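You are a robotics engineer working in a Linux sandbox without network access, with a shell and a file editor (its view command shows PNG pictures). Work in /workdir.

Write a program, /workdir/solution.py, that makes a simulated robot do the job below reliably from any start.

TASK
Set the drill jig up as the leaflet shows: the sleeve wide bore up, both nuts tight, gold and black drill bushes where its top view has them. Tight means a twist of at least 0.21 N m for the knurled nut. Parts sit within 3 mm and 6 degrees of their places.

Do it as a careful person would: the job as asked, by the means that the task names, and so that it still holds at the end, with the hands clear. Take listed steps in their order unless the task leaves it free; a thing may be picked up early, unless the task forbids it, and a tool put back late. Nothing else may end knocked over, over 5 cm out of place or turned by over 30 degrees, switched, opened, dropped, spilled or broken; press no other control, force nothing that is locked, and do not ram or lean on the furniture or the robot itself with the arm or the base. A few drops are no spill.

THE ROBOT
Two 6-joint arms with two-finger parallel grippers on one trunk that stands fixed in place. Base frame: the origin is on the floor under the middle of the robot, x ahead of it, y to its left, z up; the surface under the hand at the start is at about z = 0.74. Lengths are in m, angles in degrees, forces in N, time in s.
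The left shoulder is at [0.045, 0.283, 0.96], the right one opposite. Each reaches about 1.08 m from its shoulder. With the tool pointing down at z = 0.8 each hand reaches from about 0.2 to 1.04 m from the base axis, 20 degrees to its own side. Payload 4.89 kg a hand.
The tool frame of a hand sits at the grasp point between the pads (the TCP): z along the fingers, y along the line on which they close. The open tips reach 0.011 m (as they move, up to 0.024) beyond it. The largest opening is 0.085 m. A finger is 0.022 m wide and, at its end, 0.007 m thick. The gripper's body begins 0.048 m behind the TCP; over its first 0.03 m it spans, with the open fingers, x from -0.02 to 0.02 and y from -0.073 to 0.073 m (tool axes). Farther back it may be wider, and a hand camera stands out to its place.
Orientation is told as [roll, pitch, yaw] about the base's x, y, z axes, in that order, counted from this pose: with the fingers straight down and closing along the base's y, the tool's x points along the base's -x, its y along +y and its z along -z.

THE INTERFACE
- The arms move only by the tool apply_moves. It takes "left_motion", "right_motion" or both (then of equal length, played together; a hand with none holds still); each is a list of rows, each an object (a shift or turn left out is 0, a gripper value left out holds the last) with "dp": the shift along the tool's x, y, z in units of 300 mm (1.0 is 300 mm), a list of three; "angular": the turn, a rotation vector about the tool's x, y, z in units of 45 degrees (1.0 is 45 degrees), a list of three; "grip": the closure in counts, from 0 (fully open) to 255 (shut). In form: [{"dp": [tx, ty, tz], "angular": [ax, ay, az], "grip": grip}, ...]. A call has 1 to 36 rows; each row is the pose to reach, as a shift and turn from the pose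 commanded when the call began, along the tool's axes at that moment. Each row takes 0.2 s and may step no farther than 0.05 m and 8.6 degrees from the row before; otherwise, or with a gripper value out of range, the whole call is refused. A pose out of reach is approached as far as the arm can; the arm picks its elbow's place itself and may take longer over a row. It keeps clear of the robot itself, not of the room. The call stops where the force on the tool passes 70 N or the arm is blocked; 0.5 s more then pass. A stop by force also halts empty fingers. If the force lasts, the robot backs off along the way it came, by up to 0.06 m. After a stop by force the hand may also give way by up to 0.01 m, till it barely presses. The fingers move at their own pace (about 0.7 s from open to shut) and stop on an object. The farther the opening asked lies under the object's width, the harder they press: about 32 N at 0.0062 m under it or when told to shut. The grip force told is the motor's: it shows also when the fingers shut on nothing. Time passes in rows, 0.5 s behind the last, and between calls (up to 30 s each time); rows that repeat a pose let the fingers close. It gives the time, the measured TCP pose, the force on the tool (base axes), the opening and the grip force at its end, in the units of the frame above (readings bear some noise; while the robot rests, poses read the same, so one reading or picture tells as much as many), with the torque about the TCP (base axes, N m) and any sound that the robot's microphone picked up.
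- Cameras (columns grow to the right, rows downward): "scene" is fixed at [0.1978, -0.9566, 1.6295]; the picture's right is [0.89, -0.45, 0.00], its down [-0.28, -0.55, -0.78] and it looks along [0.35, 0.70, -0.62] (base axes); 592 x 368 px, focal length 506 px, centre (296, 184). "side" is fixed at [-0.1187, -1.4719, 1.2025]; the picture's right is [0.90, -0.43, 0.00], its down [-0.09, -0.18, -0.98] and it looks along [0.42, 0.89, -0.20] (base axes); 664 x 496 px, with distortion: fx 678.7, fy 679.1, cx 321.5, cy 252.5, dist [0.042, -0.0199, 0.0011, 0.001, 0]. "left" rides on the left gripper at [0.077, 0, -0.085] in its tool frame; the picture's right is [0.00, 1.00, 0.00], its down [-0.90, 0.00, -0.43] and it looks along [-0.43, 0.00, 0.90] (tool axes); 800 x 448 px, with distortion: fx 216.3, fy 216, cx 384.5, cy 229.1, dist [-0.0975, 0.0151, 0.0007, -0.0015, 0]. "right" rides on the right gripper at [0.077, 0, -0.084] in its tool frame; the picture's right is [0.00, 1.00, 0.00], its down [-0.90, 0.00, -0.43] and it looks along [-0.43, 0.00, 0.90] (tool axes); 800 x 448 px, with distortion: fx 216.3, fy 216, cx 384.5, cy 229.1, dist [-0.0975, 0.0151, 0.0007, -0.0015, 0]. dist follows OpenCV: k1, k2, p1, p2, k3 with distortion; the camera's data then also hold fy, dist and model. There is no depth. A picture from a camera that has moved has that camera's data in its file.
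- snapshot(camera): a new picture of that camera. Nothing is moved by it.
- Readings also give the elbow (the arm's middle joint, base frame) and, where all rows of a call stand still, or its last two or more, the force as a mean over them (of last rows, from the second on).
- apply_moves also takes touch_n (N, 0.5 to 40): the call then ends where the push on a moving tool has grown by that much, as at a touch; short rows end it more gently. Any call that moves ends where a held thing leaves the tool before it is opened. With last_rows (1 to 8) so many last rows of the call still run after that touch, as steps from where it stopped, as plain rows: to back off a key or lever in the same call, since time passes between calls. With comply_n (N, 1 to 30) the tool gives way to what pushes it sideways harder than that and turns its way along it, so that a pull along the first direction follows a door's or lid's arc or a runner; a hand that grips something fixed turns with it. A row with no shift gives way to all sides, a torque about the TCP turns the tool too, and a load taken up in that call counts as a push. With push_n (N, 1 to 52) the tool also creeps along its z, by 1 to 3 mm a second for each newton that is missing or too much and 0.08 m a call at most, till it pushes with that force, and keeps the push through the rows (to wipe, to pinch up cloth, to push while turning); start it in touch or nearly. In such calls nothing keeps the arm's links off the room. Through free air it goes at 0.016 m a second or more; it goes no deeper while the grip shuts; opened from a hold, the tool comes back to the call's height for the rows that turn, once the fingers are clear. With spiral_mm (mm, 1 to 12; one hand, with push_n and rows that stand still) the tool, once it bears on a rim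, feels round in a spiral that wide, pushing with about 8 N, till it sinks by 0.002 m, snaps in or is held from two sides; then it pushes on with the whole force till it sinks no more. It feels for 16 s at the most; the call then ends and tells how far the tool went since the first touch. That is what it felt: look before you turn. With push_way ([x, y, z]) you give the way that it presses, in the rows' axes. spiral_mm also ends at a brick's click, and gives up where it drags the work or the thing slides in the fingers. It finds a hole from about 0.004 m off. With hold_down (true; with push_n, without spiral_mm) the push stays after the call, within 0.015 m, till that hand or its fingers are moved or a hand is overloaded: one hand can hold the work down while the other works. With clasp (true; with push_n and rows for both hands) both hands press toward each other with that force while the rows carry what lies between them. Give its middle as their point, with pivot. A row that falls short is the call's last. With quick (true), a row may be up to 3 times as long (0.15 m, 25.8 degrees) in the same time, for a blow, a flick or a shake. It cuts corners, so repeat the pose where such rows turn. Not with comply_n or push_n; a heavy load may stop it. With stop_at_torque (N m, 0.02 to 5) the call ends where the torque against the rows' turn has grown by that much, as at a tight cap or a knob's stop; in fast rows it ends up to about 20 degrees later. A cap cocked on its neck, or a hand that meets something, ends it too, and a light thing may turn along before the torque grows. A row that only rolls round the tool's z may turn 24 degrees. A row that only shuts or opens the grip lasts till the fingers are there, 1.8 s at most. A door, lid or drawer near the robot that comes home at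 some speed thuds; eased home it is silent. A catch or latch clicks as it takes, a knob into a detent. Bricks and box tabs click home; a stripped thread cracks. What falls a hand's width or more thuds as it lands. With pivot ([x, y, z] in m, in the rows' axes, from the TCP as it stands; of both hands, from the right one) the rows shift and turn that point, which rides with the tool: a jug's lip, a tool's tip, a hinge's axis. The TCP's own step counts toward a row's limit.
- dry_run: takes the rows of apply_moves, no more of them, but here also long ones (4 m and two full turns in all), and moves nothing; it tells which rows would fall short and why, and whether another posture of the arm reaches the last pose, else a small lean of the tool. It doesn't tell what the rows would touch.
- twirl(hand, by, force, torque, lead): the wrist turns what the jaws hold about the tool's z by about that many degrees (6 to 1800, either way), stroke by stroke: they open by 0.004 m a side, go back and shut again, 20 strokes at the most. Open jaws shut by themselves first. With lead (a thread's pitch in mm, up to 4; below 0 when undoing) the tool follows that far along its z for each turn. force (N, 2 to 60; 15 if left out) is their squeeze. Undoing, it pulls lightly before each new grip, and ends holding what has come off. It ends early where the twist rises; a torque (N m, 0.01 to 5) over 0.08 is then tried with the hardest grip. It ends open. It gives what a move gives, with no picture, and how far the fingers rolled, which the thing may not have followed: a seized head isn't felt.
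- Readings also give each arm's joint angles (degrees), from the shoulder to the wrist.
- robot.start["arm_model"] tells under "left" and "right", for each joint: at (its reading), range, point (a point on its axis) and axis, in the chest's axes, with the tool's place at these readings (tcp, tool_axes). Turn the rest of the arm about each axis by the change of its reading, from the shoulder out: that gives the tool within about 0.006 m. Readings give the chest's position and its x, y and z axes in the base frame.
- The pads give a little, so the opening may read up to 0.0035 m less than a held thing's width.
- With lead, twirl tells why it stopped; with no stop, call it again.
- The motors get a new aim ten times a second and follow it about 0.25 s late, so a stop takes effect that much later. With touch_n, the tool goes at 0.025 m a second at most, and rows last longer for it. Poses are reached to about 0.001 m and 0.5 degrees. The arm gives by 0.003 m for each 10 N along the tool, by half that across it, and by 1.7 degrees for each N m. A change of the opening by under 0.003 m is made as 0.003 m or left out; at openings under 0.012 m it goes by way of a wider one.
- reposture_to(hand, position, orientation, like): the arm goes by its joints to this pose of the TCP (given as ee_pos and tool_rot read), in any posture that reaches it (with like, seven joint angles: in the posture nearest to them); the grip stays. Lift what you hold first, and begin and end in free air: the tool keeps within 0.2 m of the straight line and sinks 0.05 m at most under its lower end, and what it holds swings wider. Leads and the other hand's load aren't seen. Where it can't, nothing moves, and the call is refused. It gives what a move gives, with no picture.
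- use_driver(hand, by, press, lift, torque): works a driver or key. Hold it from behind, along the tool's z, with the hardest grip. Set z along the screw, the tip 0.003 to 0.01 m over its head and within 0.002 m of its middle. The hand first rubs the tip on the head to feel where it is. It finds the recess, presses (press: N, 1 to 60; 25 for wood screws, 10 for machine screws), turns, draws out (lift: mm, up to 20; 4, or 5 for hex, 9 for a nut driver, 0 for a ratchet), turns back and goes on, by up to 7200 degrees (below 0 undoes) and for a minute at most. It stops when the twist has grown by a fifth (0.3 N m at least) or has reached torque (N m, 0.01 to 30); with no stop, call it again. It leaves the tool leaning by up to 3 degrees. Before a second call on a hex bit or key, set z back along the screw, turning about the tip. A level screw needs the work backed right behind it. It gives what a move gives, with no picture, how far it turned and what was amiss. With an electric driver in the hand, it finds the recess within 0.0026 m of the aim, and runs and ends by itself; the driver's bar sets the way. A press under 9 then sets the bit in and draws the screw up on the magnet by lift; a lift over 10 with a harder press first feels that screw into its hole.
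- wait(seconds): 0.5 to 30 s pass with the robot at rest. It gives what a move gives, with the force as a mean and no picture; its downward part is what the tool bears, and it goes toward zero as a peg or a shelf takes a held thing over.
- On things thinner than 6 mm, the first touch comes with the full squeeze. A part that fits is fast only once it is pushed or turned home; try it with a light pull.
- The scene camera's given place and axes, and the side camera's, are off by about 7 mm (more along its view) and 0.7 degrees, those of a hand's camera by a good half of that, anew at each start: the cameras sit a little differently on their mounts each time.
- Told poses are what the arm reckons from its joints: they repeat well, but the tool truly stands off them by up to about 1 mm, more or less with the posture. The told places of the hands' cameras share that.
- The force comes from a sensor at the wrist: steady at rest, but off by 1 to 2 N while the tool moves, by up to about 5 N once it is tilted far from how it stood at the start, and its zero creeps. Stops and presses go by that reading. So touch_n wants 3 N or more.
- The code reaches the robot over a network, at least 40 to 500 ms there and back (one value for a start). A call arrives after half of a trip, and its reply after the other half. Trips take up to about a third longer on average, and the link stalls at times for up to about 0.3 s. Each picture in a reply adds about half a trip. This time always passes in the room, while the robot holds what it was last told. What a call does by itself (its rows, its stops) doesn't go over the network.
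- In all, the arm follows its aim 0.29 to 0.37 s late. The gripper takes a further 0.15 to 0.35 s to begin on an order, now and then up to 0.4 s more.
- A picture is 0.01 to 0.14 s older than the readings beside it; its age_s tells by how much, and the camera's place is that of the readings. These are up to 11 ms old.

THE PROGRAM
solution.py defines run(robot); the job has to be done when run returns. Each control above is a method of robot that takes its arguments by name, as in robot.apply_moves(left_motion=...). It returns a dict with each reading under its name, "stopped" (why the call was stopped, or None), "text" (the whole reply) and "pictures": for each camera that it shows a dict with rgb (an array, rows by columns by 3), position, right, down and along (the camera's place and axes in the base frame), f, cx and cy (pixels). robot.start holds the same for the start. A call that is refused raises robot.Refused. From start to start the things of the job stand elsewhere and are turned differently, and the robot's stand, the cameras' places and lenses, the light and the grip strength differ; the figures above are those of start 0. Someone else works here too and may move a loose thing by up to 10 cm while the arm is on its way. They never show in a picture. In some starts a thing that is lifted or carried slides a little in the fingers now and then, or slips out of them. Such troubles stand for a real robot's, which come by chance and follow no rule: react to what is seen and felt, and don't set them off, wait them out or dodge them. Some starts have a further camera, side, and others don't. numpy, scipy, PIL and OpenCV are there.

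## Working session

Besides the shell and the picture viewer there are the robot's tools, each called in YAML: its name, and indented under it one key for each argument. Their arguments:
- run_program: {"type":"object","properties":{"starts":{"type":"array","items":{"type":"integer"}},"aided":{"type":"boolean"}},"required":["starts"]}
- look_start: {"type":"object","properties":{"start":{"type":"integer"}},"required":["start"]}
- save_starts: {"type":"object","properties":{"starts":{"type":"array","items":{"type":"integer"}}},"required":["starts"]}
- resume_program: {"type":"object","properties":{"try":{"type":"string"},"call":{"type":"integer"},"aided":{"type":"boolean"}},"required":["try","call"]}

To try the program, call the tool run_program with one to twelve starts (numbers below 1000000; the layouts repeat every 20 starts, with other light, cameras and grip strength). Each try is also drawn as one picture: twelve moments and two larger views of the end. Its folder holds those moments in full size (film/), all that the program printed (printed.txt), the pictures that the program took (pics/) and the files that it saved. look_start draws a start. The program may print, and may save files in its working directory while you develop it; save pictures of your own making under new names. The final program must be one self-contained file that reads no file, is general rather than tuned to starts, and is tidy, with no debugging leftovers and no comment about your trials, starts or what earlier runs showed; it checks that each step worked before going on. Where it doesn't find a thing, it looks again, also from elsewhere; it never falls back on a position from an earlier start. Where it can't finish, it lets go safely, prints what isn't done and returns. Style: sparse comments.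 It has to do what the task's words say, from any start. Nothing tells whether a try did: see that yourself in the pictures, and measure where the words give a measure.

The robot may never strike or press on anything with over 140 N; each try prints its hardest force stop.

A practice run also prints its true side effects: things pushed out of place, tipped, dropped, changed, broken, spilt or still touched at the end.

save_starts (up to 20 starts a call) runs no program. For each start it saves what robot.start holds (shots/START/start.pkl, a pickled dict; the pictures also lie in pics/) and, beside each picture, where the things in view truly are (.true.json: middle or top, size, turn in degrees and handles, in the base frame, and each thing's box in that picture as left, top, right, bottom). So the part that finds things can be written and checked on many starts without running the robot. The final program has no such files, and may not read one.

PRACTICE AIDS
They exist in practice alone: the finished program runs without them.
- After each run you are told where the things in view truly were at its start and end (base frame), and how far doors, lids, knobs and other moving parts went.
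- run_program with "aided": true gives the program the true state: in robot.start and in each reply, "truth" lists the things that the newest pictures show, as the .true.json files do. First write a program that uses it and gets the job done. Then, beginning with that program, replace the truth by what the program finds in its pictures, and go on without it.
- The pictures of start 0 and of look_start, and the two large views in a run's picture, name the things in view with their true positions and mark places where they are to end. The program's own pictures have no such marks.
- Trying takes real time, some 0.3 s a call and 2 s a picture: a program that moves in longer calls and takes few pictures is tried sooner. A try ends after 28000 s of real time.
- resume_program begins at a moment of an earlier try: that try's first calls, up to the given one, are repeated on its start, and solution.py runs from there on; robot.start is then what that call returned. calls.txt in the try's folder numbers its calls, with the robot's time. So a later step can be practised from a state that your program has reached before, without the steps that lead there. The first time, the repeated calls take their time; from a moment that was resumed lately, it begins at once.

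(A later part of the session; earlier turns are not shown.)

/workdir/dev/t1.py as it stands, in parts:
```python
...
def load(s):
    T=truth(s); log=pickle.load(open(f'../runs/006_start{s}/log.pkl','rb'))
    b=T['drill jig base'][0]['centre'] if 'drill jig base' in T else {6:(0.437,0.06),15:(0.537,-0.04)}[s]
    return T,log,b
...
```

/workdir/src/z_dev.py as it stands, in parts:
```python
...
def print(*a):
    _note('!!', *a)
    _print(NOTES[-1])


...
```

```bash
cd /workdir && cat src/d_arm.py src/e_plan.py
```

```text
# ---------------------------------------------------------------- the arms

FINGERS_DOWN = np.diag([-1.0, 1.0, -1.0])
WIDE_OPEN = 0.085


def tool_axes(pose):
    return Rotation.from_euler('xyz', pose[3:], degrees=True).as_matrix() @ FINGERS_DOWN


def tool_pose(tcp, axes):
    return np.r_[tcp, Rotation.from_matrix(axes @ FINGERS_DOWN).as_euler('xyz', degrees=True)]


def shifted(pose, shift):
    return pose + np.r_[shift, 0, 0, 0]


def drawn_back(pose, length):
    return shifted(pose, -length * tool_axes(pose)[:, 2])


def closure(width):
    return int(np.clip(round((WIDE_OPEN - width) / 0.000333), 0, 255))


@cache
def hand_skin(width):
    """Points on the gripper and its camera, in the tool's axes."""
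    gap, tip = width / 2 / MM, tip_reach(width) / MM
    widest = 62 + 0.28 * gap
    finger = [(22, gap, gap + 8, tip - 38, tip, 5), (28, gap, gap + 31, tip - 60, tip - 39, 9),
              (40, gap / 2 + 4, (gap + 31 + widest) / 2, tip - 78, tip - 60, 10)]
    boxes = [(Solid((wide, outer - inner), back, front, at=(0, side * (inner + outer) / 2)), step)
             for wide, inner, outer, back, front, step in finger for side in SIGNS]
    boxes += [(Solid((40, 2 * widest), -90, -52), 11), (Solid((80, 80), -215, -88), 20),
              (Solid((66, 60), -130, -79, at=(69, 0)), 12), (Solid((30, 44), -130, -78, at=(-45, 0)), 12)]
    return np.vstack([box.skin(step * MM) for box, step in boxes])


class Linkage:
    """The arm's joints, to tell what it reaches and where its links then are."""

    def __init__(self, model, start):
        chest, axes = np.array(start['chest position']), np.array(start['chest axes']).T
        self.at, self.range = np.radians(model['at']), np.radians(model['range'])
        self.points, self.axes = np.array(model['point']) @ axes.T + chest, np.array(model['axis']) @ axes.T
        self.tcp, self.tool = axes @ model['tcp'] + chest, axes @ np.array(model['tool_axes']).T

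    def forward(self, joints):
        rotation, shift, points, axes = np.eye(3), np.zeros(3), [], []
        for point, axis, angle in zip(self.points, self.axes, joints - self.at):
            points.append(rotation @ point + shift)
            axes.append(rotation @ axis)
            rotation = turn(axes[-1] * angle) @ rotation
            shift = points[-1] - rotation @ point
        return np.array(points), np.array(axes), rotation @ self.tcp + shift, rotation @ self.tool

    def links(self, pose):
        """Points along the forearm and wrist with the tool at this pose; None if it is out of easy reach."""
        joints, wanted = self.at.copy(), tool_axes(pose)
        for _ in range(40):
            points, axes, tcp, tool = self.forward(joints)
            error = np.r_[pose[:3] - tcp, 0.3 * cv2.Rodrigues(wanted @ tool.T)[0].ravel()]
            if norm(error) < 0.002:
                break
            jacobian = np.c_[np.cross(axes, tcp - points), 0.3 * axes].T
            change = jacobian.T @ np.linalg.solve(jacobian @ jacobian.T + 2e-4 * np.eye(6), error)
            joints += change / max(1, np.abs(change).max() / 0.3)
        else:
            return None
        slack = np.minimum(joints - self.range[:, 0], self.range[:, 1] - joints)[np.ptp(self.range, axis=1) > 0]
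        if slack.min() < np.radians(8) or abs(np.sin(joints[5])) < 0.35:
            return None
        return np.vstack([np.linspace(a, b, 5) for a, b in zip(points[3:-1], points[4:])])


class Hand:
    def __init__(self, robot, side, scene):
        self.robot, self.side, self.scene = robot, side, scene
        self.outward = 1 if side == 'left' else -1
        self.linkage = Linkage(robot.start['arm_model'][side], robot.start)
        self.reading, self.camera = robot.start, Camera()
        self.part = self.hold = None  # the part in the fingers, and its place in the tool's axes
        self.jig = None  # the jig's base as this arm reckons it
        self.parked = False

    def read(self, name):
        return np.array(self.reading[f'{self.side}_{name}'], float)

    @property
    def width(self):
        return round(float(self.read('width')), 3)

    @property
    def pose(self):
        pose = np.r_[self.read('ee_pos'), self.read('tool_rot')]
        change = self.read('joint angles') - np.degrees(self.linkage.at)
        yaw = self.robot.start[self.side + '_tool_rot'][2] + (change * self.linkage.axes[:, 2])[[0, -1]].sum()
        pose[5] += 360 * round((yaw - pose[5]) / 360)
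        return pose

    @property
    def headroom(self):
        """The long plate is carried higher, for it may swing in the fingers."""
        return 0.03 if self.part and self.part.kind is PLATE else 0.0

    def carried(self, pose):
        axes = tool_axes(pose)
        return Thing(self.hold.kind, pose[:3] + axes @ self.hold.centre, axes @ self.hold.axes)

    def rows(self, poses, grip=None):
        now = self.pose
        axes = tool_axes(now)
        return [{'dp': (axes.T @ (pose - now)[:3] / 0.3).tolist(),
                 'angular': (Rotation.from_matrix(axes.T @ tool_axes(pose)).as_rotvec(degrees=True) / 45).tolist(),
                 **({} if grip is None else {'grip': grip})} for pose in poses]

    def note(self, reply):
        """Takes in a reply. Raises Trouble if the part has left the fingers."""
        self.reading = reply
        if self.part and ('left the tool' in (reply['stopped'] or '') or self.width < self.part.kind.width - 0.005):
            part, self.part = self.part, None
            part.centre, part.dropped = self.carried(self.pose).centre, True
            raise Trouble(f'the {part.kind.name} slipped from the fingers')
        return reply['stopped']

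    def move(self, *way, step=0.045, grip=None, **options):
        """Goes straight from pose to pose; step may be given for each. Returns why it stopped, if it did."""
        poses = [self.pose]
        for goal, length in zip(way, np.broadcast_to(step, len(way))):
            change = goal - poses[-1]
            count = int(np.ceil(max(norm(change[:3]) / length, norm(change[3:]) / 7.5, 1)))
            poses += list(np.linspace(poses[-1], goal, count + 1)[1:])
        poses, self.parked = poses[1:], False
        while poses:
            stop = self.note(self.robot.apply_moves(**{self.side + '_motion': self.rows(poses[:36], grip)}, **options))
            if stop:
                return stop
            poses = poses[36:]
            if poses and norm((poses[0] - self.pose)[:3]) > 0.049:
                return 'the arm fell short'
        return None

    def go(self, *way, **options):
        """A move through free air."""
        stop = self.move(*way, **options)
        if stop or norm((self.pose - way[-1])[:3]) > 0.012:
            raise Trouble(f'the {self.side} arm did not get there: {stop or "out of reach"}')

    def settle(self, pose, tolerance=0.35 * MM):
        for _ in range(3):
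            error = self.pose - pose
            if norm(error[:2]) < tolerance and abs(error[2]) < 2 * tolerance and np.abs(error[3:]).max() < 0.35:
                break
            self.go(pose, pose)

    def set_fingers(self, grip):
        self.move(self.pose, grip=grip)

    def look(self):
        picture = self.robot.snapshot(camera=self.side)['pictures'][self.side]
        pose = self.pose
        return View(picture, self.camera, (pose[:3], tool_axes(pose)), self.width, self.scene)

    def gaps(self, pose, width, things, load=None):
        """The hand's least distance from each solid nearby, from the table and from the walls."""
        points = hand_skin(round(width, 3)) @ tool_axes(pose).T + pose[:3]
        if load:
            points = np.vstack([points, load.skin[::3]])
        gaps = list(self.scene.walls(points).min(1))
        for thing in things:
            near = points[norm(points - thing.centre, axis=1) < thing.kind.reach + 0.025]
            if len(near):
                local = thing.local(near)
                gaps += [solid.distance(local).min() for solid in thing.kind.solids]
        return np.array(gaps)

    def can_reach(self, pose):
        """Whether the arm gets there, and to just above, with its links clear of the room."""
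        for trial in (pose, shifted(pose, 0.08 * UP)):
            links = self.linkage.links(trial)
            if links is None:
                return False
            gaps = [self.scene.walls(links)] + [thing.distance(links) for thing in self.scene.things()]
            if min(gap.min() for gap in gaps) < 0.064:
                return False
        return True

    def travel(self, goal, opening=None):
        """Goes to a pose over the top of everything in the way; with a part, no higher than it has to."""
        start, things = self.pose, self.scene.things()
        width = max(self.width, opening or 0)
        count = int(max(norm((goal - start)[:2]) / 0.025, norm((goal - start)[3:]) / 7.5)) + 2
        way = np.linspace(start, goal, count)
        if self.part:
            way[1:, 2] = min(start[2], goal[2] - self.headroom)
        for pose in way:
            for _ in range(60):
                gaps = self.gaps(pose, width, things, self.part and self.carried(pose))
                if gaps[0] > 0.045 and np.all(gaps[4:] > 0.016):
                    break
                pose[2] += 0.008
        need = maximum_filter(way[:, 2], 3) + self.headroom
        need[-1] = max(need[-1], goal[2])
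        way[:, 2] = np.minimum(np.maximum.accumulate(need), np.maximum.accumulate(need[::-1])[::-1])
        if way[0, 2] > start[2] + 0.004 and start[2] < self.scene.level + 0.2:
            self.go(way[0], step=0.03)
        way = way[1:] if self.part else np.vstack([way[2:-1:2], way[-1]])
        self.go(*way, goal, goal, step=0.03 if self.part else 0.045, grip=None if opening is None else closure(opening))

    def aim(self, eye, yaw=0.0, pitch=0.0):
        """The pose that puts the camera at a place."""
        pose = np.r_[eye, 0, pitch, yaw]
        return shifted(pose, -tool_axes(pose) @ [0.077, 0, -0.085])

    def view_from(self, pose):
        """A picture from this pose, or from a little higher; None if there is no room."""
        for _ in range(4):
            if self.gaps(pose, WIDE_OPEN, self.scene.things()).min() > 0.014:
                if not self.can_reach(pose):
                    return None
                self.travel(pose, WIDE_OPEN)
                return self.look()
            pose = shifted(pose, 0.02 * UP)
        return None

    def feel(self, point, axes, margin):
        """The height of a small top near this point, by a touch of the fingertips."""
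        yaw = (np.degrees(np.arctan2(axes[1, 0], axes[0, 0])) - self.pose[5] + 90) % 180 - 90 + self.pose[5]
        pose = np.r_[point + tip_reach(0.007) * UP, 0, 0, yaw if abs(yaw) < 130 else yaw - 180 * np.sign(yaw)]
        self.travel(shifted(pose, (margin + 0.02) * UP), 0.007)
        self.settle(shifted(pose, margin * UP), MM)
        touched = self.move(shifted(pose, -0.012 * UP), step=0.001, touch_n=4)
        height = self.pose[2] - tip_reach(self.width)
        self.go(shifted(self.pose, 0.04 * UP), step=0.02)
        if not touched:
            raise Trouble('the fingertips felt nothing where they should')
        return height

    def refresh(self):
        self.note(self.robot.wait(seconds=1))

    def back_off(self):
        if self.pose[2] < self.scene.level + 0.16:
            self.move(drawn_back(self.pose, 0.05), step=0.01, touch_n=15)

    def park(self):
        if not self.parked:
            self.travel(np.array([0.36, self.outward * 0.33, 1.34, 0, 0, 0]), WIDE_OPEN)
            self.parked = True


# ---------------------------------------------------------------- ways to hold a part

Plan = namedtuple('Plan', 'hand hold opening pick target seated')


class Seat:
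    """A part's place on the jig. Its foot goes down from the height entry to the height foot (mm)."""

    def __init__(self, kind, x, y, foot, entry):
        self.kind, self.depth, self.part = kind, (entry - foot) * MM, None
        self.place = np.array([x, y, foot]) * MM + (kind.half - BASE.half) * UP

    def on(self, jig):
        return Thing(self.kind, jig.world(self.place), jig.axes)


def holding(hold, thing):
    """The tool's pose when a part, held like this, is where the thing is."""
    axes = thing.axes @ hold.axes.T
    return tool_pose(thing.centre - axes @ hold.centre, axes)


def holds(kind, pitches):
    """Places of a part in the tool's axes, with the fingers at these angles to its axis, and their costs."""
    middle, half = kind.body.centre, kind.body.half[2]
    line = middle + np.arange(MM / 2 - half, half, MM)[:, None] * UP
    for pitch in pitches:
        axes = (turn([0, np.radians(pitch), 0]) @ FINGERS_DOWN).T
        if pitch:
            shifts = product((-0.7, -0.35, 0, 0.35, 0.7), (-3, 0, 3, 7))
            options = [(middle + along * max(half, 0.008) * UP + depth * MM * axes[2], 1.0) for along, depth in shifts]
        else:
            options = [((kind.tips + rise * MM) * UP, rise / 3) for rise in (0, 2.3, 5)]
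        for tips, cost in options:
            x, _, z = ((line - tips) @ axes.T).T
            contact = np.sum((np.abs(x) < 0.010) & (z < (-1.5 * MM if pitch else 0))) * MM
            if contact >= min(0.006, half):
                yield cost + bool(pitch) * 0.008 / contact, Thing(kind, tip_reach(kind.width) * UP - axes @ tips, axes)


def look_alikes(thing):
    """The turns of a thing that leave it the same; a round one that lies keeps its y axis level."""
    for axes in (thing.axes, thing.axes * [1, -1, -1])[:1 + thing.kind.two_way]:
        if not thing.kind.body.round:
            spins = (0, np.pi)
        elif abs(axes[2, 2]) > 0.97:
            spins = np.radians(np.arange(0, 360, 15))
        else:
            spins = np.arctan2(axes[2, 1], axes[2, 0]) + np.array([0, np.pi])
        yield from (Thing(thing.kind, thing.centre, axes @ turn(spin * UP)) for spin in spins)


class Planner:
    def __init__(self, scene):
        self.scene, self.failed = scene, []

    def ranked(self, hand, hold, things, openings, rise=0.0):
        """The poses in which the hand has room at one of these things, best first: cost, pose, opening, thing."""
        others, found = self.scene.things(), []
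        for thing in (alike for thing in things for alike in look_alikes(thing)):
            if (thing.axes @ hold.axes.T)[2, 2] > -0.55:
                continue
            pose = shifted(holding(hold, thing), rise * UP)
            around = [other for other in others if norm(other.centre - thing.centre) > 1e-6]
            shut = hand.gaps(pose, hold.kind.width, around)
            if abs(pose[5]) > 165 or shut.min() < 0.5 * MM:
                continue
            tried = sum(norm((pose - old)[:3]) < 0.01 and norm((pose - old)[3:]) < 20 for old in self.failed)
            for extra, opening in enumerate(openings):
                gaps = np.r_[shut, hand.gaps(pose, opening, around)]
                if gaps.min() > 0.5 * MM:
                    cost = np.exp(-gaps / 0.004).sum() / 2 + 0.6 * extra + 0.2 * (pose[5] / 110) ** 4 + 0.7 * tried
                    found.append((cost, pose, opening, thing))
        return sorted(found, key=lambda option: option[0])

    def spots(self, hand, kind, rest, near):
        """The part resting like this on a free stretch of the table."""
        scene = self.scene
        points = grid(np.arange(scene.low[0] + 0.09, scene.base.centre[0] + 0.1, 0.02),
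                      scene.base.centre[1] + hand.outward * np.arange(-0.1, 0.45, 0.02), scene.level).reshape(-1, 3)
        others = [other for other in scene.things() if norm(other.centre - near) > 1e-6]
        room = np.min([other.distance(points + 0.01 * UP) for other in others], 0)
        worth = np.minimum(room, kind.reach + 0.08) - 0.1 * norm((points - near)[:, :2], axis=1)
        height = kind.width / 2 if rest is LYING else kind.half
        yaws = np.arange(0, 360, 30) if rest is LYING or kind is PLATE else (0,)
        for _ in range(2):
            point = points[worth.argmax()]
            worth[norm(points - point, axis=1) < 0.1] = -np.inf
            for yaw in np.radians(yaws):
                thing = Thing(kind, point + height * UP, turn(yaw * UP) @ rest)
                free = all(other.distance(thing.skin).min() > 0.015 for other in others if other.near(thing, 0.02))
                if free and (rest is not LYING or self.can_raise(hand, thing)):
                    yield thing

    def can_raise(self, hand, thing):
        slanted = (next(holds(thing.kind, [pitch]))[1] for pitch in (-50, 50))
        return any(hand.can_reach(pose) for hold in slanted
                   for _, pose, _, _ in self.ranked(hand, hold, [thing], [thing.kind.width + 0.013], 0.01))

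    def best(self, hand, part, pitches, targets, seated):
        kind, options = part.kind, []
        openings = [min(kind.width + extra, WIDE_OPEN) for extra in (0.013, 0.006)]
        for cost, hold in holds(kind, pitches):
            picks = self.ranked(hand, hold, [part], openings)
            places = self.ranked(hand, hold, targets, [kind.width + 0.007], 2.5 * MM) if picks else []
            for pick, place in product(picks[:10], places[:10]):
                total = cost + pick[0] + place[0] + abs(pick[1][5] - place[1][5]) / 900
                options.append((total, Plan(hand, hold, pick[2], pick[1], place[3], seated), place[1]))
        verdicts = {}
        for _, plan, place in sorted(options, key=lambda option: option[0]):
            for pose in (plan.pick, place):
                if id(pose) not in verdicts:
                    verdicts[id(pose)] = hand.can_reach(pose)
                if not verdicts[id(pose)]:
                    break
            else:
                return plan
        return None

    def plan(self, hands, part, seat):
        """Straight to the seat if that can be done, else to the table, turned as far toward upright as possible."""
        kind = part.kind
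        direct = {PILLAR: (0, 20, 40, 50), PLATE: (0, 15, 30)}.get(kind, (0,))
        stages = [(None, (0,)), (None, direct[1:])]
        if kind is not PILLAR:
            stages.append((UPRIGHT, (0, 20, 40, 50)))
        if len(kind.rests()) > 2 - kind.two_way and kind is not PLATE:
            stages += [(LYING, (40, 50, 90, 130, 140)), (INVERTED, (180,))]
        for (rest, pitches), hand in product(stages, hands):
            targets = [seat.on(hand.jig)] if rest is None else list(self.spots(hand, kind, rest, part.centre))
            plan = self.best(hand, part, {sign * pitch for pitch in pitches for sign in SIGNS}, targets, rest is None)
            if plan:
                return plan
        raise Trouble(f'there is no room to grip the {kind.name}')

    def put_aside(self, hand):
        """A place on the table for the part in the hand."""
        for rest, rise in product((UPRIGHT, LYING, INVERTED), (2.5 * MM, 8 * MM)):
            spots = self.spots(hand, hand.hold.kind, rest, hand.pose[:3])
            for _, pose, _, target in self.ranked(hand, hand.hold, spots, [hand.hold.kind.width + 0.007], rise):
                if hand.can_reach(pose):
                    return target
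        raise Unfinished(f'there is no room to put the {hand.hold.kind.name} down')
```

```bash
cd /workdir && cat src/f_job.py
```

```text
# ---------------------------------------------------------------- the job

PLATE_FOOT, PLATE_TOP, NUT_FOOT, THREAD_START = 59, 73, 77, 85
THREAD_PITCH, RUN_DOWN = 1.25, (THREAD_START - NUT_FOOT) * MM
TWISTS = (0.32, 0.32, 0.32, 0.32, 0.28, 0.25)


class Job:
    def __init__(self, robot):
        self.robot, self.scene = robot, Scene()
        self.hands = [Hand(robot, side, self.scene) for side in ('right', 'left')]
        self.planner = Planner(self.scene)
        self.seats = [Seat(SLEEVE, 0, 0, BASE_TOP, BOSS_TOP)]
        self.seats += [Seat(PILLAR, s * PILLAR_HOLE, 0, 8, BASE_TOP) for s in SIGNS]
        self.seats += [Seat(SPACER, s * STUD, 0, BASE_TOP, STUD_TOP) for s in SIGNS]
        self.seats += [Seat(PLATE, 0, 0, PLATE_FOOT, STUD_TOP)]
        self.seats += [Seat(WASHER, s * STUD, 0, PLATE_TOP, STUD_TOP) for s in SIGNS]
        self.seats += [Seat(NUT, s * STUD, 0, THREAD_START, STUD_TOP) for s in SIGNS]

    def use(self, hand):
        for other in self.hands:
            if other is not hand:
                other.park()
        return hand

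    def hands_for(self, point):
        """Both hands, the better placed one first."""
        return sorted(self.hands, key=lambda hand: -hand.outward * point[1] - 0.05 * (not hand.parked))

    def attempt(self, step, tries):
        """Repeats a step until it has gone through and returned something."""
        for number in range(tries):
            try:
                if result := step(number):
                    return result
            except (Trouble, self.robot.Refused) as trouble:
                print(f'Trying again: {trouble}.')
                self.recover()
        raise Unfinished('a step failed again and again')

    def recover(self):
        for hand in self.hands:
            for _ in range(3):
                try:
                    hand.refresh()
                    if hand.part:
                        self.set_down(hand, self.planner.put_aside(hand))
                    hand.back_off()
                    break
                except (Trouble, self.robot.Refused) as trouble:
                    print(f'Also: {trouble}.')

    # ------------------------------------------------------------ looking

    def views(self, hand, eyes, count=None):
        """Pictures from those of these places of the camera, each with the hand's yaw, that there is room for."""
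        self.use(hand)
        views = (hand.view_from(hand.aim([x, y, self.scene.level + height], yaw)) for x, y, height, yaw in eyes)
        return list(islice(filter(None, views), count))

    def find_jig(self, number):
        scene, views = self.scene, []
        for hand in self.hands[::-1]:
            views += self.views(hand, [(0.45 + 0.06 * number * (-1) ** number, hand.outward * y, 0.53, 0)
                                       for y in (0.24, 0.08)])
        base, score = find_slab(BASE, views, [view.maps['green'] for view in views], (0.25, -0.4), (0.95, 0.4), scene.level)
        if score < 0.6:
            raise Trouble("the jig's base is not in sight")
        scene.base = Thing(BASE, base.centre, base.axes * ([1, 1, 1] if base.axes[1, 0] > 0 else [-1, -1, 1]))
        scene.survey_room(views)
        return True

    def gauge(self, hand, number):
        """Measures the jig's base, and with it the hand's camera, by sight and touch. Returns the wider views."""
        scene = self.scene
        x, y, _ = scene.base.centre
        height = 0.205 + 0.015 * number
        close = self.views(hand, [(x, y + 0.03, height, -90), (x - 0.07, y, height, 0), (x, y - 0.03, height, 90)])
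        if len(close) < 2:
            raise Trouble("the jig's base can't be seen from near by")
        spread, reaches = [0.01, 0.01, 0, 0, 0, 0.05], (9, 7, 5, 3, 2, 1.5)
        base, share = fit_edges(scene.base, close, spread, reaches, calibrate=True)
        if share < 0.5:
            raise Trouble("the jig's base is not clear")
        boss = base.world((BOSS_TOP * MM - BASE.half) * UP)
        base.centre[2] += hand.feel(boss, base.axes, 0.015) - boss[2]
        wide = self.sweep(hand, number)
        hand.jig, _ = fit_edges(base, close + wide, spread, reaches[2:], calibrate=True)
        scene.base = Thing(BASE, np.mean([other.jig.centre for other in self.hands if other.jig], 0), base.axes)
        scene.level = scene.base.centre[2] - BASE.half
        return wide

    def sweep(self, hand, number):
        """Pictures of this hand's half of the table."""
        x, y, _ = self.scene.base.centre
        dx, dy, yaw = ((0, 0, 0), (0.05, 0.06, 25), (-0.04, -0.05, -25))[number % 3]
        places = ((0.09, 0.09), (-0.15, 0.09), (-0.15, 0.32), (0.09, 0.32))
        return self.views(hand, [(x + u + dx, y + hand.outward * (v + dy), 0.28, yaw) for u, v in places])

    def open_seats(self):
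        """Where a part might be in place already."""
        seats = [seat for seat in self.seats if not seat.part]
        kinds = (GOLD_BUSH, BLACK_BUSH) if seats[0].kind in (GOLD_BUSH, BLACK_BUSH) else (seats[0].kind,)
        return [Thing(kind, seat.on(self.scene.base).centre - depth * UP, UPRIGHT)
                for seat in seats if seat.kind in kinds
                for kind in kinds for depth in ((0, RUN_DOWN) if kind is NUT else (0,))]

    def survey(self, number, views=None):
        hands = sorted(self.hands, key=lambda hand: hand.parked)
        views = views or [view for hand in hands for view in self.sweep(hand, number)]
        self.scene.update(views, self.scene.low, self.scene.high, self.open_seats())

    def read_leaflet(self, number):
        leaflet = self.scene.leaflet
        target = leaflet.world(np.array([0.07 + 0.07 * (number // 3), (-0.08, 0.08, 0)[number % 3], 0]))
        hand = self.use(self.hands_for(target)[0])
        yaw = np.degrees(np.arctan2(-leaflet.axes[0, 1], leaflet.axes[1, 1]))
        away = turn(np.radians(yaw) * UP) @ [-0.75, 0, 0.66]
        view = hand.view_from(hand.aim(target + 0.2 * away, yaw, -25))
        if not view:
            raise Trouble("the leaflet can't be seen from near by")
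        return self.scene.read_bushes(view)

    def prepare(self):
        scene, views = self.scene, []
        self.attempt(self.find_jig, 4)
        for hand in self.hands:
            views += self.attempt(partial(self.gauge, hand), 3)
        with suppress(Trouble):
            scene.survey_room(views)
        for (ahead, left), kind in sorted(self.attempt(self.read_leaflet, 9).items()):
            self.seats.append(Seat(kind, left * BUSH_HOLE, -ahead * BUSH_HOLE, PLATE_FOOT, PLATE_TOP))
        scene.holder, *scene.loose = (unseen(kind) for kind in (HOLDER, *(seat.kind for seat in self.seats)))
        self.survey(0, views)

    def close_views(self, point, number):
        hand = self.hands_for(point)[0]
        yaw = (0, 30, -30, 60, -60)[number % 5]
        height = max(0.2, self.scene.floor(point) - self.scene.level + 0.17)
        offsets = ((-0.035, 0.07), (-0.035, -0.07), (-0.12, 0), (-0.1, -0.15), (0.03, -0.17), (-0.16, -0.08))
        places = [(point + turn(np.radians(yaw) * UP) @ [ahead, out * hand.outward, 0])[:2] for ahead, out in offsets]
        places[:2] = sorted(places[:2], key=lambda place: norm(place - hand.pose[:2]))
        views = self.views(hand, [(*place, height, yaw) for place in places], 2)
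        if len(views) < 2:
            raise Trouble('there is no room for a close look')
        return views

    def locate(self, seat, number):
        """The loose part for this seat, seen just now from near by."""
        goal, surveys = seat.on(self.scene.base).centre, 0
        for look in range(number, number + 10):
            parts = [part for part in self.scene.loose if part.kind is seat.kind]
            part = min(parts, key=lambda p: (p.lost and not p.dropped, not p.dropped, norm(p.centre - goal)))
            if not part.lost or part.dropped:
                point, part.dropped = part.centre, False
                self.scene.update(self.close_views(point, look), point[:2] - 0.12, point[:2] + 0.12, self.open_seats())
                if not part.lost and norm((part.centre - point)[:2]) < 0.04:
                    return part
            elif surveys < 5:
                surveys += 1
                self.survey(number + surveys)
            else:
                raise Unfinished(f'a {seat.kind.name} is not to be found')
        raise Trouble(f'the {seat.kind.name} is not clear from near by')

    def sighted(self, part, view):
        """The part where this picture shows it, if that is about where it is expected."""
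        others = [other for other in self.scene.things(part) if other.near(part, 0.05)]
        quality = Match(part, [view], others).quality()
        if part.tilt > 10 and part.kind is not PLATE:
            return part if quality > 0.2 else None
        fit, share = fit_edges(part, [view], ON_TOP, (4, 2, 1.5), others)
        if norm(fit.centre - part.centre) < 0.004 and share > 0.5 and quality > 0:
            return fit
        return part if quality > 0.55 else None

    # ------------------------------------------------------------ handling

    def pick(self, plan, part):
        hand = self.use(plan.hand)
        hover = drawn_back(plan.pick, 0.045)
        hand.travel(hover, plan.opening)
        hand.settle(hover, MM)
        seen = self.sighted(part, hand.look())
        if not seen:
            raise Trouble(f'the {part.kind.name} is no longer where it was')
        self.planner.failed.append(plan.pick)
        axes = seen.axes @ part.axes.T if part.kind is PLATE else np.eye(3)
        pose = tool_pose(seen.centre + axes @ (plan.pick[:3] - part.centre), axes @ tool_axes(plan.pick))
        hand.settle(drawn_back(pose, 0.035))
        if hand.move(drawn_back(pose, 0.004), pose, step=(0.004, 0.001), touch_n=6):
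            if norm((hand.pose - pose)[:3]) > 0.003:
                raise Trouble(f'a finger met something beside the {part.kind.name}')
            hand.move(drawn_back(hand.pose, MM))
        hand.set_fingers(255)
        if not -0.004 < hand.width - part.kind.width < 0.003:
            hand.set_fingers(closure(max(plan.opening, hand.width + 0.005)))
            raise Trouble(f'the fingers did not close on the {part.kind.name}')
        centre = (seen.centre - hand.pose[:3]) @ tool_axes(hand.pose)
        hand.part, hand.hold, part.lost = part, Thing(part.kind, centre * [1, 0, 1], plan.hold.axes), True
        if hand.move(shifted(hand.pose, 0.02 * UP), step=0.005, touch_n=25):
            self.release(hand)
            raise Trouble(f'the {part.kind.name} is caught')
        self.planner.failed.pop()

    def release(self, hand):
        part, hand.part = hand.part, None
        part.adopt(hand.carried(hand.pose))
        hand.set_fingers(closure(part.kind.width + 0.007))
        hand.go(drawn_back(hand.pose, 0.012), drawn_back(hand.pose, 0.045), step=(0.004, 0.02))

    def set_down(self, hand, target):
        pose = holding(hand.hold, target)
        hand.travel(shifted(pose, (0.02 + hand.headroom) * UP))
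        hand.move(shifted(pose, 0.006 * UP), shifted(pose, -0.003 * UP), step=(0.002, 0.001), touch_n=4)
        hand.move(shifted(hand.pose, 0.5 * MM * UP))
        self.release(hand)

    def check_hold(self, hand):
        """Looks whether the plate has slid or swung in the fingers."""
        view, held, axes = hand.look(), hand.carried(hand.pose), tool_axes(hand.pose)
        fit, share = fit_edges(held, [view], IN_FINGERS, (12, 8, 5, 3, 2, 1.5), frame=axes)
        if share > 0.55 and norm(fit.skin - held.skin, axis=1).max() > 0.002:
            hand.hold = Thing(PLATE, (fit.centre - hand.pose[:3]) @ axes, axes.T @ fit.axes)
        if fit.tilt > 5 if share > 0.55 else Match(held, [view], ()).quality() < 0.6:
            raise Trouble('the plate has slid in the fingers')

    def insert(self, hand, target, depth):
        """Brings the part in the hand down into its seat."""
        name = target.kind.name
        hand.travel(shifted(holding(hand.hold, target), (depth + 0.018 + hand.headroom) * UP))
        if target.kind is PLATE:
            self.check_hold(hand)
        pose = holding(hand.hold, target)
        hand.settle(shifted(pose, (depth + 0.008) * UP))
        heights = sorted({depth + 0.003, max(depth - 0.004, 0.003), 0.003, -0.002}, reverse=True)
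        steps = [0.001 if height < 0 or depth - 0.005 < height < depth else 0.003 for height in heights]
        hand.move(*(shifted(pose, height * UP) for height in heights), step=steps, touch_n=4 if depth < 0.01 else 8)
        for width in (3, 5):
            if hand.pose[2] - pose[2] < 0.0025:
                return
            before = hand.pose[2]
            hand.move(hand.pose, hand.pose, hand.pose, push_n=12, spiral_mm=width,
                      push_way=(-UP @ tool_axes(hand.pose)).tolist())
            if hand.pose[2] - pose[2] < min(0.008, depth - 0.006) and before - hand.pose[2] < 0.002:
                return
        if hand.pose[2] - pose[2] > max(0.0025, min(0.008, depth - 0.006)):
            raise Trouble(f'the {name} did not go in')

    def feel_nut(self, hand, seat):
        """How far the nut stands above where it is when run right down."""
        top = seat.on(self.use(hand).jig).centre + (NUT.half - RUN_DOWN) * UP
        proud = hand.feel(top, hand.jig.axes, 0.016) - top[2]
        if proud < -0.0025:
            raise Trouble('the nut is not on its stud')
        return proud

    def reach_round_nut(self, hand, seat, proud):
        hand.hold = next(holds(NUT, [0]))[1]
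        pose = holding(hand.hold, Thing(NUT, seat.on(hand.jig).centre + (proud - RUN_DOWN) * UP, UPRIGHT))
        self.use(hand).travel(drawn_back(pose, 0.03), NUT.width + 0.012)
        hand.settle(drawn_back(pose, 0.025))
        if hand.move(pose, step=0.003, touch_n=6):
            raise Trouble('a finger met something beside the nut')

    def twist(self, hand, force):
        """Turns the nut between the fingers until it takes the twist."""
        hand.part = None
        for torque in TWISTS:
            stop = hand.note(self.robot.twirl(hand=hand.side, by=1080, force=force, torque=torque, lead=THREAD_PITCH))
            if 'rose to the torque' in (stop or ''):
                return hand.go(shifted(hand.pose, 0.04 * UP), step=0.01)
        raise Trouble('the nut does not get tight')

    def undo(self, hand, nut):
        for _ in range(3):
            hand.note(self.robot.twirl(hand=hand.side, by=-1080, force=40, lead=-THREAD_PITCH))
            if abs(hand.width - NUT.width) < 0.004:
                hand.part, nut.lost = nut, True
                return

    def tighten(self, hand, seat, nut):
        """Runs a nut down and feels whether it has come all the way; one that has jammed is taken off again."""
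        nut.adopt(seat.on(self.scene.base))
        nut.dropped = True
        if not hand.part:
            self.reach_round_nut(hand, seat, self.feel_nut(hand, seat))
        self.twist(hand, 15)
        proud = self.feel_nut(hand, seat)
        if proud > 0.0025:
            self.reach_round_nut(hand, seat, proud)
            self.undo(hand, nut)
            raise Trouble(f'the nut jammed {proud / MM:.0f} mm too high')
        nut.centre[2] -= RUN_DOWN
        for other in self.seats:
            if other.kind is NUT and other.part:
                self.reach_round_nut(hand, other, 0)
                self.twist(hand, 40)
        nut.dropped = False

    def fill(self, seat, number):
        """One step toward having a part in this seat. True once it is there."""
        scene = self.scene
        part = self.locate(seat, number)
        offset = part.centre - seat.on(scene.base).centre
        hand = self.hands_for(part.centre)[0]
        if norm(offset[:2]) > 0.004 or not -0.01 < offset[2] < 0.004 or part.tilt > 5:
            plan = self.planner.plan(self.hands_for(part.centre), part, seat)
            hand = plan.hand
            self.pick(plan, part)
            if not plan.seated:
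                self.set_down(hand, plan.target)
                return False
            self.insert(hand, plan.target, seat.depth)
            if seat.kind is not NUT:
                self.release(hand)
                part.adopt(plan.target)
                if not self.sighted(part, hand.look()):
                    part.lost = part.dropped = True
                    raise Trouble(f'the {seat.kind.name} is not in its seat')
        if seat.kind is NUT:
            self.tighten(hand, seat, part)
        else:
            part.adopt(seat.on(scene.base))
        scene.loose.remove(part)
        scene.fitted.append(part)
        seat.part = part
        return True

    def look_over(self, number):
        """A last look from above. A seat whose nut or bush doesn't show counts as open again."""
        scene = self.scene
        views = self.close_views(scene.base.centre, number)
        for seat in self.seats:
            if seat.kind in (NUT, GOLD_BUSH, BLACK_BUSH) and not any(self.sighted(seat.part, view) for view in views):
                print(f'A {seat.kind.name} does not show in its seat.')
                scene.fitted.remove(seat.part)
                scene.loose.append(seat.part)
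                seat.part.dropped, seat.part = True, None
        return True

    def run(self):
        self.prepare()
        for _ in range(2):
            for seat in self.seats:
                if not seat.part:
                    self.attempt(partial(self.fill, seat), 14)
            self.attempt(self.look_over, 3)
            if all(seat.part for seat in self.seats):
                return
        raise Unfinished("the last look doesn't show every part in its seat")


def run(robot):
    job = Job(robot)
    try:
        job.run()
    except Unfinished as reason:
        left = [seat.kind.name for seat in job.seats if not seat.part]
        print(f'Not done, because {reason}. Still to fit: {", ".join(left)}.')
    with suppress(Unfinished):
        job.recover()
    for hand in job.hands:
        with suppress(Trouble, robot.Refused):
            hand.park()
```

```bash
cd /workdir && cat src/z_dev.py dev/mk.sh dev/sm.sh dev/lg.py; ls runs; ls dev
```

```text
# ================================================================ development harness
import pickle, traceback, time as _time
LOG, EV, VIEWS, NOTES = [], [], {}, []
_NAME = {'sleeve': 'undrilled steel sleeve', 'pillar': 'guide pillar', 'spacer': 'spacer', 'washer': 'thick washer', 'nut': 'knurled nut',
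         'gold bush': 'drill bush', 'black bush': 'drill bush', 'holder': 'jig parts holder', 'plate': 'jig plate'}


class Spy:
    def __init__(s, robot):
        s.r, s.start, s.Refused, s.t = robot, robot.start, robot.Refused, 0
        LOG.append(('start', {}, s.strip(robot.start)))

    def strip(s, rep):
        rep = dict(rep)
        rep['pictures'] = {k: {a: b for a, b in p.items() if a != 'rgb'} for k, p in (rep.get('pictures') or {}).items()}
        return rep

    def __getattr__(s, name):
        def call(**kw):
            try:
                rep = getattr(s.r, name)(**kw)
            except s.Refused as e:
                LOG.append((name, kw, {'refused': str(e)}))
                raise
            LOG.append((name, kw, s.strip(rep)))
            s.t = rep.get('t', s.t)
            return rep
        return call


def _t(th):
    return th and (th.kind.name, th.centre.copy(), th.axes.copy(), th.lost, th.dropped, th.quality)


def _scene(S):
    return dict(level=S.level, low=S.low, high=S.high, base=_t(S.base), holder=_t(S.holder), leaflet=_t(S.leaflet),
                **{k: [_t(t) for t in getattr(S, k)] for k in ('loose', 'fitted', 'strays')})


def _note(*a):
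    t = [e[2]['t'] for e in LOG if 't' in e[2]][-1]
    NOTES.append(f'#{len(LOG) - 1} {t:.0f}s ' + ' '.join(str(np.round(x, 1).tolist()) if isinstance(x, (np.ndarray, float)) else str(x) for x in a))


def _off(th):
    truth = [e[2]['truth'] for e in LOG if e[0] == 'snapshot' and e[2].get('truth') is not None][-1:]
    c = [t for t in (truth[0] if truth else []) if t['name'] == _NAME[th.kind.name]]
    if not c:
        return ''
    t = min(c, key=lambda t: norm(th.centre - t['centre']))
    return f"err{np.round((th.centre - t['centre']) * 1e3, 1).tolist()} tilt{th.tilt:.0f}/{t['tilt']}"


def _wrap(cls, name):
    def deco(f):
        old = getattr(cls, name)
        setattr(cls, name, lambda *a, **k: f(old, *a, **k))
        return f
    return deco


@_wrap(Hand, 'look')
def _(old, h):
    casts = list(h.camera.casts)
    v = old(h)
    v.n = len(LOG) - 1
    VIEWS[v.n] = dict(side=h.side, pose=h.pose, width=h.width, lens=h.camera.lens, casts=casts, scene=_scene(h.scene))
    return v


@_wrap(Hand, 'feel')
def _(old, h, p, *a):
    z = old(h, p, *a)
    _note('feel', h.side, (z - p[2]) * 1e3)
    return z


@_wrap(Scene, 'update')
def _(old, S, views, low, high, places=()):
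    before, t0 = _scene(S), _time.process_time()
    old(S, views, low, high, places)
    EV.append(('update', [v.n for v in views], low, high, [_t(p) for p in places], before, _scene(S)))
    ch = [f'{p.kind.name} ' + ('LOST' if p.lost else f'{np.round(p.centre, 3).tolist()} t{p.tilt:.0f} q{p.quality:.2f}')
          for p, b in zip([S.holder] + S.loose, [before['holder']] + before['loose'])
          if p.lost != b[3] or (p.lost and len(views) > 3) or (not p.lost and norm(p.centre - b[1]) > 0.004)]
    _note('update', len(views), f'{_time.process_time() - t0:.1f}s', '; '.join(ch), *(f'STRAY {p.kind.name} {np.round(p.centre, 3).tolist()}' for p in S.strays))


@_wrap(Planner, 'plan')
def _(old, P, hands, part, seat):
    p = old(P, hands, part, seat)
    _note('PLAN', part.kind.name, f'q{part.quality:.2f}', _off(part), p.hand.side, p.pick[3:], holding(p.hold, p.target)[3:], 'seat' if p.seated else f'table t{p.target.tilt:.0f}')
    return p


@_wrap(Job, 'sighted')
def _(old, J, thing, view, *a):
    r = old(J, thing, view, *a)
    EV.append(('sighted', view.n, _t(thing), _t(r), _scene(J.scene)))
    _note(' sighted', thing.kind.name, *(['NO'] if not r else ['same' if r is thing else (r.centre - thing.centre) * 1e3]), _off(r or thing))
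    return r


@_wrap(Job, 'check_hold')
def _(old, J, hand):
    before, n = hand.carried(hand.pose), len(LOG)
    try:
        old(J, hand)
    finally:
        EV.append(('hold', [k for k in VIEWS if k >= n], _t(before), _t(hand.hold), _scene(J.scene)))
    _note(' hold', _off(before), (hand.carried(hand.pose).centre - before.centre) * 1e3)


@_wrap(Job, 'insert')
def _(old, J, hand, target, depth):
    n = len(LOG)
    try:
        return old(J, hand, target, depth)
    finally:
        pose = holding(hand.hold, target)
        _note(' insert', *[('spiral' if 'spiral_mm' in kw else 'touch' if r['stopped'] else 'down') + str(np.round((r[hand.side + '_ee_pos'] - pose[:3]) * 1e3, 1).tolist())
                           for name, kw, r in LOG[n:] if ('touch_n' in kw or 'push_n' in kw) and 'stopped' in r])


@_wrap(Job, 'undo')
@_wrap(Job, 'twist')
def _(old, J, hand, *a):
    n = len(LOG)
    try:
        return old(J, hand, *a)
    finally:
        _note(' twirl', *[(r.get('fingers rolled'), r[hand.side + '_ee_pos'][2], (r['stopped'] or '')[-40:]) for name, kw, r in LOG[n:] if name == 'twirl' and 'stopped' in r])


_run, _print = run, print


def print(*a):
    _note('!!', *a)
    _print(NOTES[-1])


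def run(robot):
    try:
        _run(Spy(robot))
    except Exception:
        print(traceback.format_exc()[-900:])
    finally:
        _note('end')
        _print(NOTES[-1])
        open('notes.txt', 'w').write('\n'.join(NOTES) + '\n')
        pickle.dump(dict(log=LOG, ev=EV, views=VIEWS), open('log.pkl', 'wb'))
#!/bin/sh
# no argument: dev/sol.py only; "dev": also solution.py with the harness; "final": solution.py clean
cd /workdir/src && cat [a-y]_*.py > /workdir/dev/sol.py
[ "$1" = dev ] && cat /workdir/dev/sol.py z_dev.py $2 > /workdir/solution.py
[ "$1" = final ] && cp /workdir/dev/sol.py /workdir/solution.py
exit 0
#!/bin/sh
for d in "$@"; do echo "== $d"; grep -E "!!|spiral| NO |STRAY|LOST|table t|same|twirl| hold|SAB" $d/notes.txt | grep -v "update 8.*holder \[" | sed 's/ sighted//; s/t the wrist rose to the torque asked for/OK/' | cut -c1-${W:-170}; done
import pickle,sys,numpy as np
d=pickle.load(open(f'runs/{sys.argv[1]}/log.pkl','rb'))
a,b=int(sys.argv[2]),int(sys.argv[3]); key=sys.argv[4] if len(sys.argv)>4 else None
side='right'
for i,(n,kw,r) in enumerate(d['log']):
    for s in ('left','right'):
        if s+'_motion' in kw or kw.get('hand')==s or kw.get('camera')==s: side=s
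    if a<=i<=b and n=='snapshot':
        print(i,'snap',side,[(np.round(t['centre'],4).tolist(),t['tilt']) for t in r.get('truth') or [] if key and key in t['name']])
    elif a<=i<=b:
        o={k:v for k,v in kw.items() if 'motion' not in k}
        rows=kw.get(side+'_motion') or []
        if 'refused' in r: print(i,n,r); continue
        print(i,r.get('t'),n[:5],side[0],len(rows),rows[-1].get('grip','') if rows else '',o if n!='snapshot' else '',r[side+'_ee_pos'],r[side+'_tool_rot'],r[side+'_width'],r[side+'_force'],(r['stopped'] or '')[:90],r.get('sound',''),r.get('heard',''))
        if 0:
            print('      ',[(np.round(t['centre'],4).tolist(),t['tilt']) for t in r['truth'] if key in t['name']])
002_start0
003_start0
004_start0
005_start0
006_start12
006_start13
006_start15
006_start16
006_start17
006_start6
007_start0
007_start1
007_start14
007_start15
008_start10
008_start11
008_start12
008_start17
008_start2
008_start3
008_start4
008_start5
008_start6
008_start7
008_start8
008_start9
ba.py
ba1.py
c1.py
cam.py
dbg.py
lg.py
lib0.py
lib1.py
log4.pkl
log5.pkl
m.png
m2.png
mk.sh
mont.py
p1.py
p2.py
rp.py
scenes0.png
scenes1.png
sm.sh
sol.py
summ.py
summ.txt
t1.py
t2.py
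t3.py
t4.py
t5.py
t6.py
t7.py
v1.py
v10.py
v11.py
v12.py
v13.py
v14.py
v15.py
v16.py
v17.py
v2.py
v3.py
v4.py
v5.py
v6.py
v7.py
v8.py
v9.py
```

```bash
cd /workdir && python3 - <<'E'
import pickle
for run in ('008_start4','008_start3','007_start0'):
    d=pickle.load(open(f'runs/{run}/log.pkl','rb'))
    print(run)
    for i,(n,kw,r) in enumerate(d['log']):
        if n=='twirl':
            s=kw['hand']
            print(i,r['t'],kw, r.get('fingers rolled'), r[s+'_ee_pos'], r[s+'_tool_rot'], r[s+'_torque'], r[s+'_width'], r['stopped'])
    print([k for k in d['log'][i][2]])
d=pickle.load(open(f'runs/008_start4/log.pkl','rb'))
i=[i for i,e in enumerate(d['log']) if e[0]=='twirl']
print(d['log'][i[1]][2]['text'])
E
cat runs/008_start4/calls.txt | sed -n 278,292p | cut -c1-200; ls runs/008_start9; cat runs/008_start9/printed.txt | head
```

```text
008_start4
286 677.0 {'hand': 'right', 'by': 1080, 'force': 15, 'torque': 0.32, 'lead': 1.25} 1050.0 [0.6871, -0.092, 0.8529] [-0.3, 0.5, -135.3] [0.16, -0.02, 0.01] 0.0449 None
287 740.1 {'hand': 'right', 'by': 1080, 'force': 15, 'torque': 0.32, 'lead': 1.25} 900.0 [0.6868, -0.0915, 0.8502] [0.6, 0.5, -135.1] [0.14, 0.08, -0.01] 0.0449 None
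288 777.1 {'hand': 'right', 'by': 1080, 'force': 15, 'torque': 0.32, 'lead': 1.25} 234.0 [0.6869, -0.0919, 0.8495] [0.0, -0.7, 5.6] [0.15, 0.04, 0.0] 0.0449 the twist at the wrist rose to the torque asked for
310 886.1 {'hand': 'right', 'by': 1080, 'force': 15, 'torque': 0.32, 'lead': 1.25} 1030.0 [0.687, 0.0121, 0.8532] [0.1, 0.9, -130.7] [0.14, -0.04, -0.01] 0.0449 None
311 950.1 {'hand': 'right', 'by': 1080, 'force': 15, 'torque': 0.32, 'lead': 1.25} 900.0 [0.6865, 0.0123, 0.8518] [0.8, 1.1, -130.9] [0.17, -0.06, 0.0] 0.0449 None
312 996.5 {'hand': 'right', 'by': 1080, 'force': 15, 'torque': 0.32, 'lead': 1.25} 253.0 [0.6866, 0.0122, 0.8519] [-0.8, -0.3, 69.8] [0.12, 0.02, 0.0] 0.0449 the twist at the wrist rose to the torque asked for
321 1076.5 {'hand': 'right', 'by': 1080, 'force': 40, 'torque': 0.32, 'lead': 1.25} 597.0 [0.6873, -0.0917, 0.8468] [0.0, -0.1, 4.7] [0.05, -0.05, 0.0] 0.0456 None
322 1141.0 {'hand': 'right', 'by': 1080, 'force': 40, 'torque': 0.32, 'lead': 1.25} 374.0 [0.6874, -0.0917, 0.8441] [-0.1, -0.2, 21.0] [0.08, -0.01, -0.01] 0.0445 the twist at the wrist rose to the torque asked for
['stopped', 'text', 't', 'left_ee_pos', 'left_tool_rot', 'left_force', 'left_mean force', 'left_torque', 'left_width', 'left_grasp_force', 'left_joint angles', 'left_elbow', 'right_ee_pos', 'right_tool_rot', 'right_force', 'right_mean force', 'right_torque', 'right_width', 'right_grasp_force', 'right_joint angles', 'right_elbow', "right joints allow a turn about the tool's z of", 'chest position', 'chest axes', 'truth', 'pictures']
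008_start3
286 610.6 {'hand': 'left', 'by': 1080, 'force': 15, 'torque': 0.32, 'lead': 1.25} 1060.0 [0.4867, -0.0416, 0.8524] [0.5, -0.5, 169.6] [0.09, 0.0, -0.01] 0.0448 None
287 677.1 {'hand': 'left', 'by': 1080, 'force': 15, 'torque': 0.32, 'lead': 1.25} 900.0 [0.4873, -0.0418, 0.8498] [0.8, -0.5, 169.7] [0.1, -0.02, 0.01] 0.0448 None
288 713.0 {'hand': 'left', 'by': 1080, 'force': 15, 'torque': 0.32, 'lead': 1.25} 208.0 [0.4872, -0.0422, 0.8498] [-0.4, -0.3, -72.1] [0.08, 0.05, 0.0] 0.0448 the twist at the wrist rose to the torque asked for
315 830.5 {'hand': 'right', 'by': 1080, 'force': 15, 'torque': 0.32, 'lead': 1.25} 980.0 [0.4869, 0.0617, 0.8523] [0.1, 0.3, -109.8] [-0.08, -0.02, -0.02] 0.0448 None
316 894.7 {'hand': 'right', 'by': 1080, 'force': 15, 'torque': 0.32, 'lead': 1.25} 910.0 [0.487, 0.0617, 0.8489] [0.2, 0.4, -119.3] [-0.09, -0.05, -0.02] 0.0448 None
317 931.0 {'hand': 'right', 'by': 1080, 'force': 15, 'torque': 0.32, 'lead': 1.25} 280.0 [0.4876, 0.0617, 0.8481] [0.4, -0.2, -7.2] [-0.08, -0.07, -0.01] 0.0448 the twist at the wrist rose to the torque asked for
327 964.5 {'hand': 'right', 'by': 1080, 'force': 40, 'torque': 0.32, 'lead': 1.25} 0.0 [0.4839, -0.0416, 0.848] [0.0, 0.4, -5.4] [-0.07, -0.05, -0.02] 0.0448 the twist at the wrist rose to the torque asked for
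['stopped', 'text', 't', 'left_ee_pos', 'left_tool_rot', 'left_force', 'left_mean force', 'left_torque', 'left_width', 'left_grasp_force', 'left_joint angles', 'left_elbow', 'right_ee_pos', 'right_tool_rot', 'right_force', 'right_mean force', 'right_torque', 'right_width', 'right_grasp_force', 'right_joint angles', 'right_elbow', "left joints allow a turn about the tool's z of", 'chest position', 'chest axes', 'truth', 'pictures']
007_start0
272 647.7 {'hand': 'right', 'by': 1080, 'force': 15, 'torque': 0.32, 'lead': 1.25} 1030.0 [0.6372, -0.0924, 0.852] [-0.2, 0.8, -130.4] [0.02, 0.04, 0.0] 0.0448 None
273 711.5 {'hand': 'right', 'by': 1080, 'force': 15, 'torque': 0.32, 'lead': 1.25} 900.0 [0.6366, -0.0926, 0.8501] [0.6, 1.2, -130.6] [-0.08, 0.02, 0.0] 0.0448 None
274 748.7 {'hand': 'right', 'by': 1080, 'force': 15, 'torque': 0.32, 'lead': 1.25} 267.0 [0.6369, -0.0922, 0.8492] [0.3, -1.4, 4.7] [-0.07, -0.06, -0.01] 0.0445 the twist at the wrist rose to the torque asked for
327 907.6 {'hand': 'right', 'by': 1080, 'force': 15, 'torque': 0.32, 'lead': 1.25} 1050.0 [0.6372, 0.0118, 0.8528] [0.2, 0.0, -119.9] [0.07, 0.05, 0.0] 0.0448 None
328 970.4 {'hand': 'right', 'by': 1080, 'force': 15, 'torque': 0.32, 'lead': 1.25} 910.0 [0.6377, 0.0121, 0.8506] [-0.7, -0.7, -129.6] [-0.03, 0.01, 0.01] 0.0448 None
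329 1005.6 {'hand': 'right', 'by': 1080, 'force': 15, 'torque': 0.32, 'lead': 1.25} 203.0 [0.6374, 0.0119, 0.8497] [0.0, 0.7, 2.7] [-0.06, 0.05, 0.0] 0.0445 the twist at the wrist rose to the torque asked for
340 1039.1 {'hand': 'right', 'by': 1080, 'force': 15, 'torque': 0.32, 'lead': 1.25} 0.0 [0.6369, -0.0925, 0.8468] [0.0, -0.2, 49.4] [-0.06, 0.0, 0.0] 0.0445 the twist at the wrist rose to the torque asked for
['stopped', 'text', 't', 'left_ee_pos', 'left_tool_rot', 'left_force', 'left_mean force', 'left_torque', 'left_width', 'left_grasp_force', 'left_joint angles', 'left_elbow', 'right_ee_pos', 'right_tool_rot', 'right_force', 'right_mean force', 'right_torque', 'right_width', 'right_grasp_force', 'right_joint angles', 'right_elbow', "right joints allow a turn about the tool's z of", 'chest position', 'chest axes', 'truth', 'pictures']
t: 740.1
left_ee_pos: [0.3591, 0.3301, 1.3391]
left_tool_rot: [0.1, -0.2, -0.2]
left_force: [-1.1, 0.4, -0.1]
left_mean force: [-0.99, 0.54, -0.19]
left_torque: [-0.05, -0.15, 0.0]
left_width: 0.085
left_grasp_force: 0.1
left_joint angles: [-8.6, -19.6, 0.0, 75.4, 56.0, 90.1, -8.8]
left_elbow: [-0.0801, 0.392, 1.3602]
right_ee_pos: [0.6868, -0.0915, 0.8502]
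right_tool_rot: [0.6, 0.5, -135.1]
right_force: [0.6, -0.8, -0.7]
right_mean force: [0.58, -0.81, -0.68]
right_torque: [0.14, 0.08, -0.01]
right_width: 0.0449
right_grasp_force: 0.0
right_joint angles: [16.8, 37.5, 0.0, 84.3, 122.5, 90.3, 152.0]
right_elbow: [0.3061, -0.3383, 1.297]
chest position: [-0.0001, 0.0, 0.9598]
chest axes: [[1.0, 0.0, 0.0], [0.0, 1.0, 0.0], [0.0, 0.0, 1.0]]
fingers rolled: 900.0
strokes: 6
278 596.3 s apply_moves
279 598.1 s apply_moves
280 599.4 s apply_moves
281 602.3 s apply_moves
282 603.5 s apply_moves
283 604.8 s apply_moves
284 606.0 s apply_moves
285 609.4 s apply_moves
286 677.0 s twirl
287 740.1 s twirl
288 777.1 s twirl
289 779.0 s apply_moves
290 782.6 s apply_moves
291 783.8 s apply_moves
292 788.6 s apply_moves
pics
printed.txt
solution.py
#274 1194s !! Trying again: the nut does not get tight.
```

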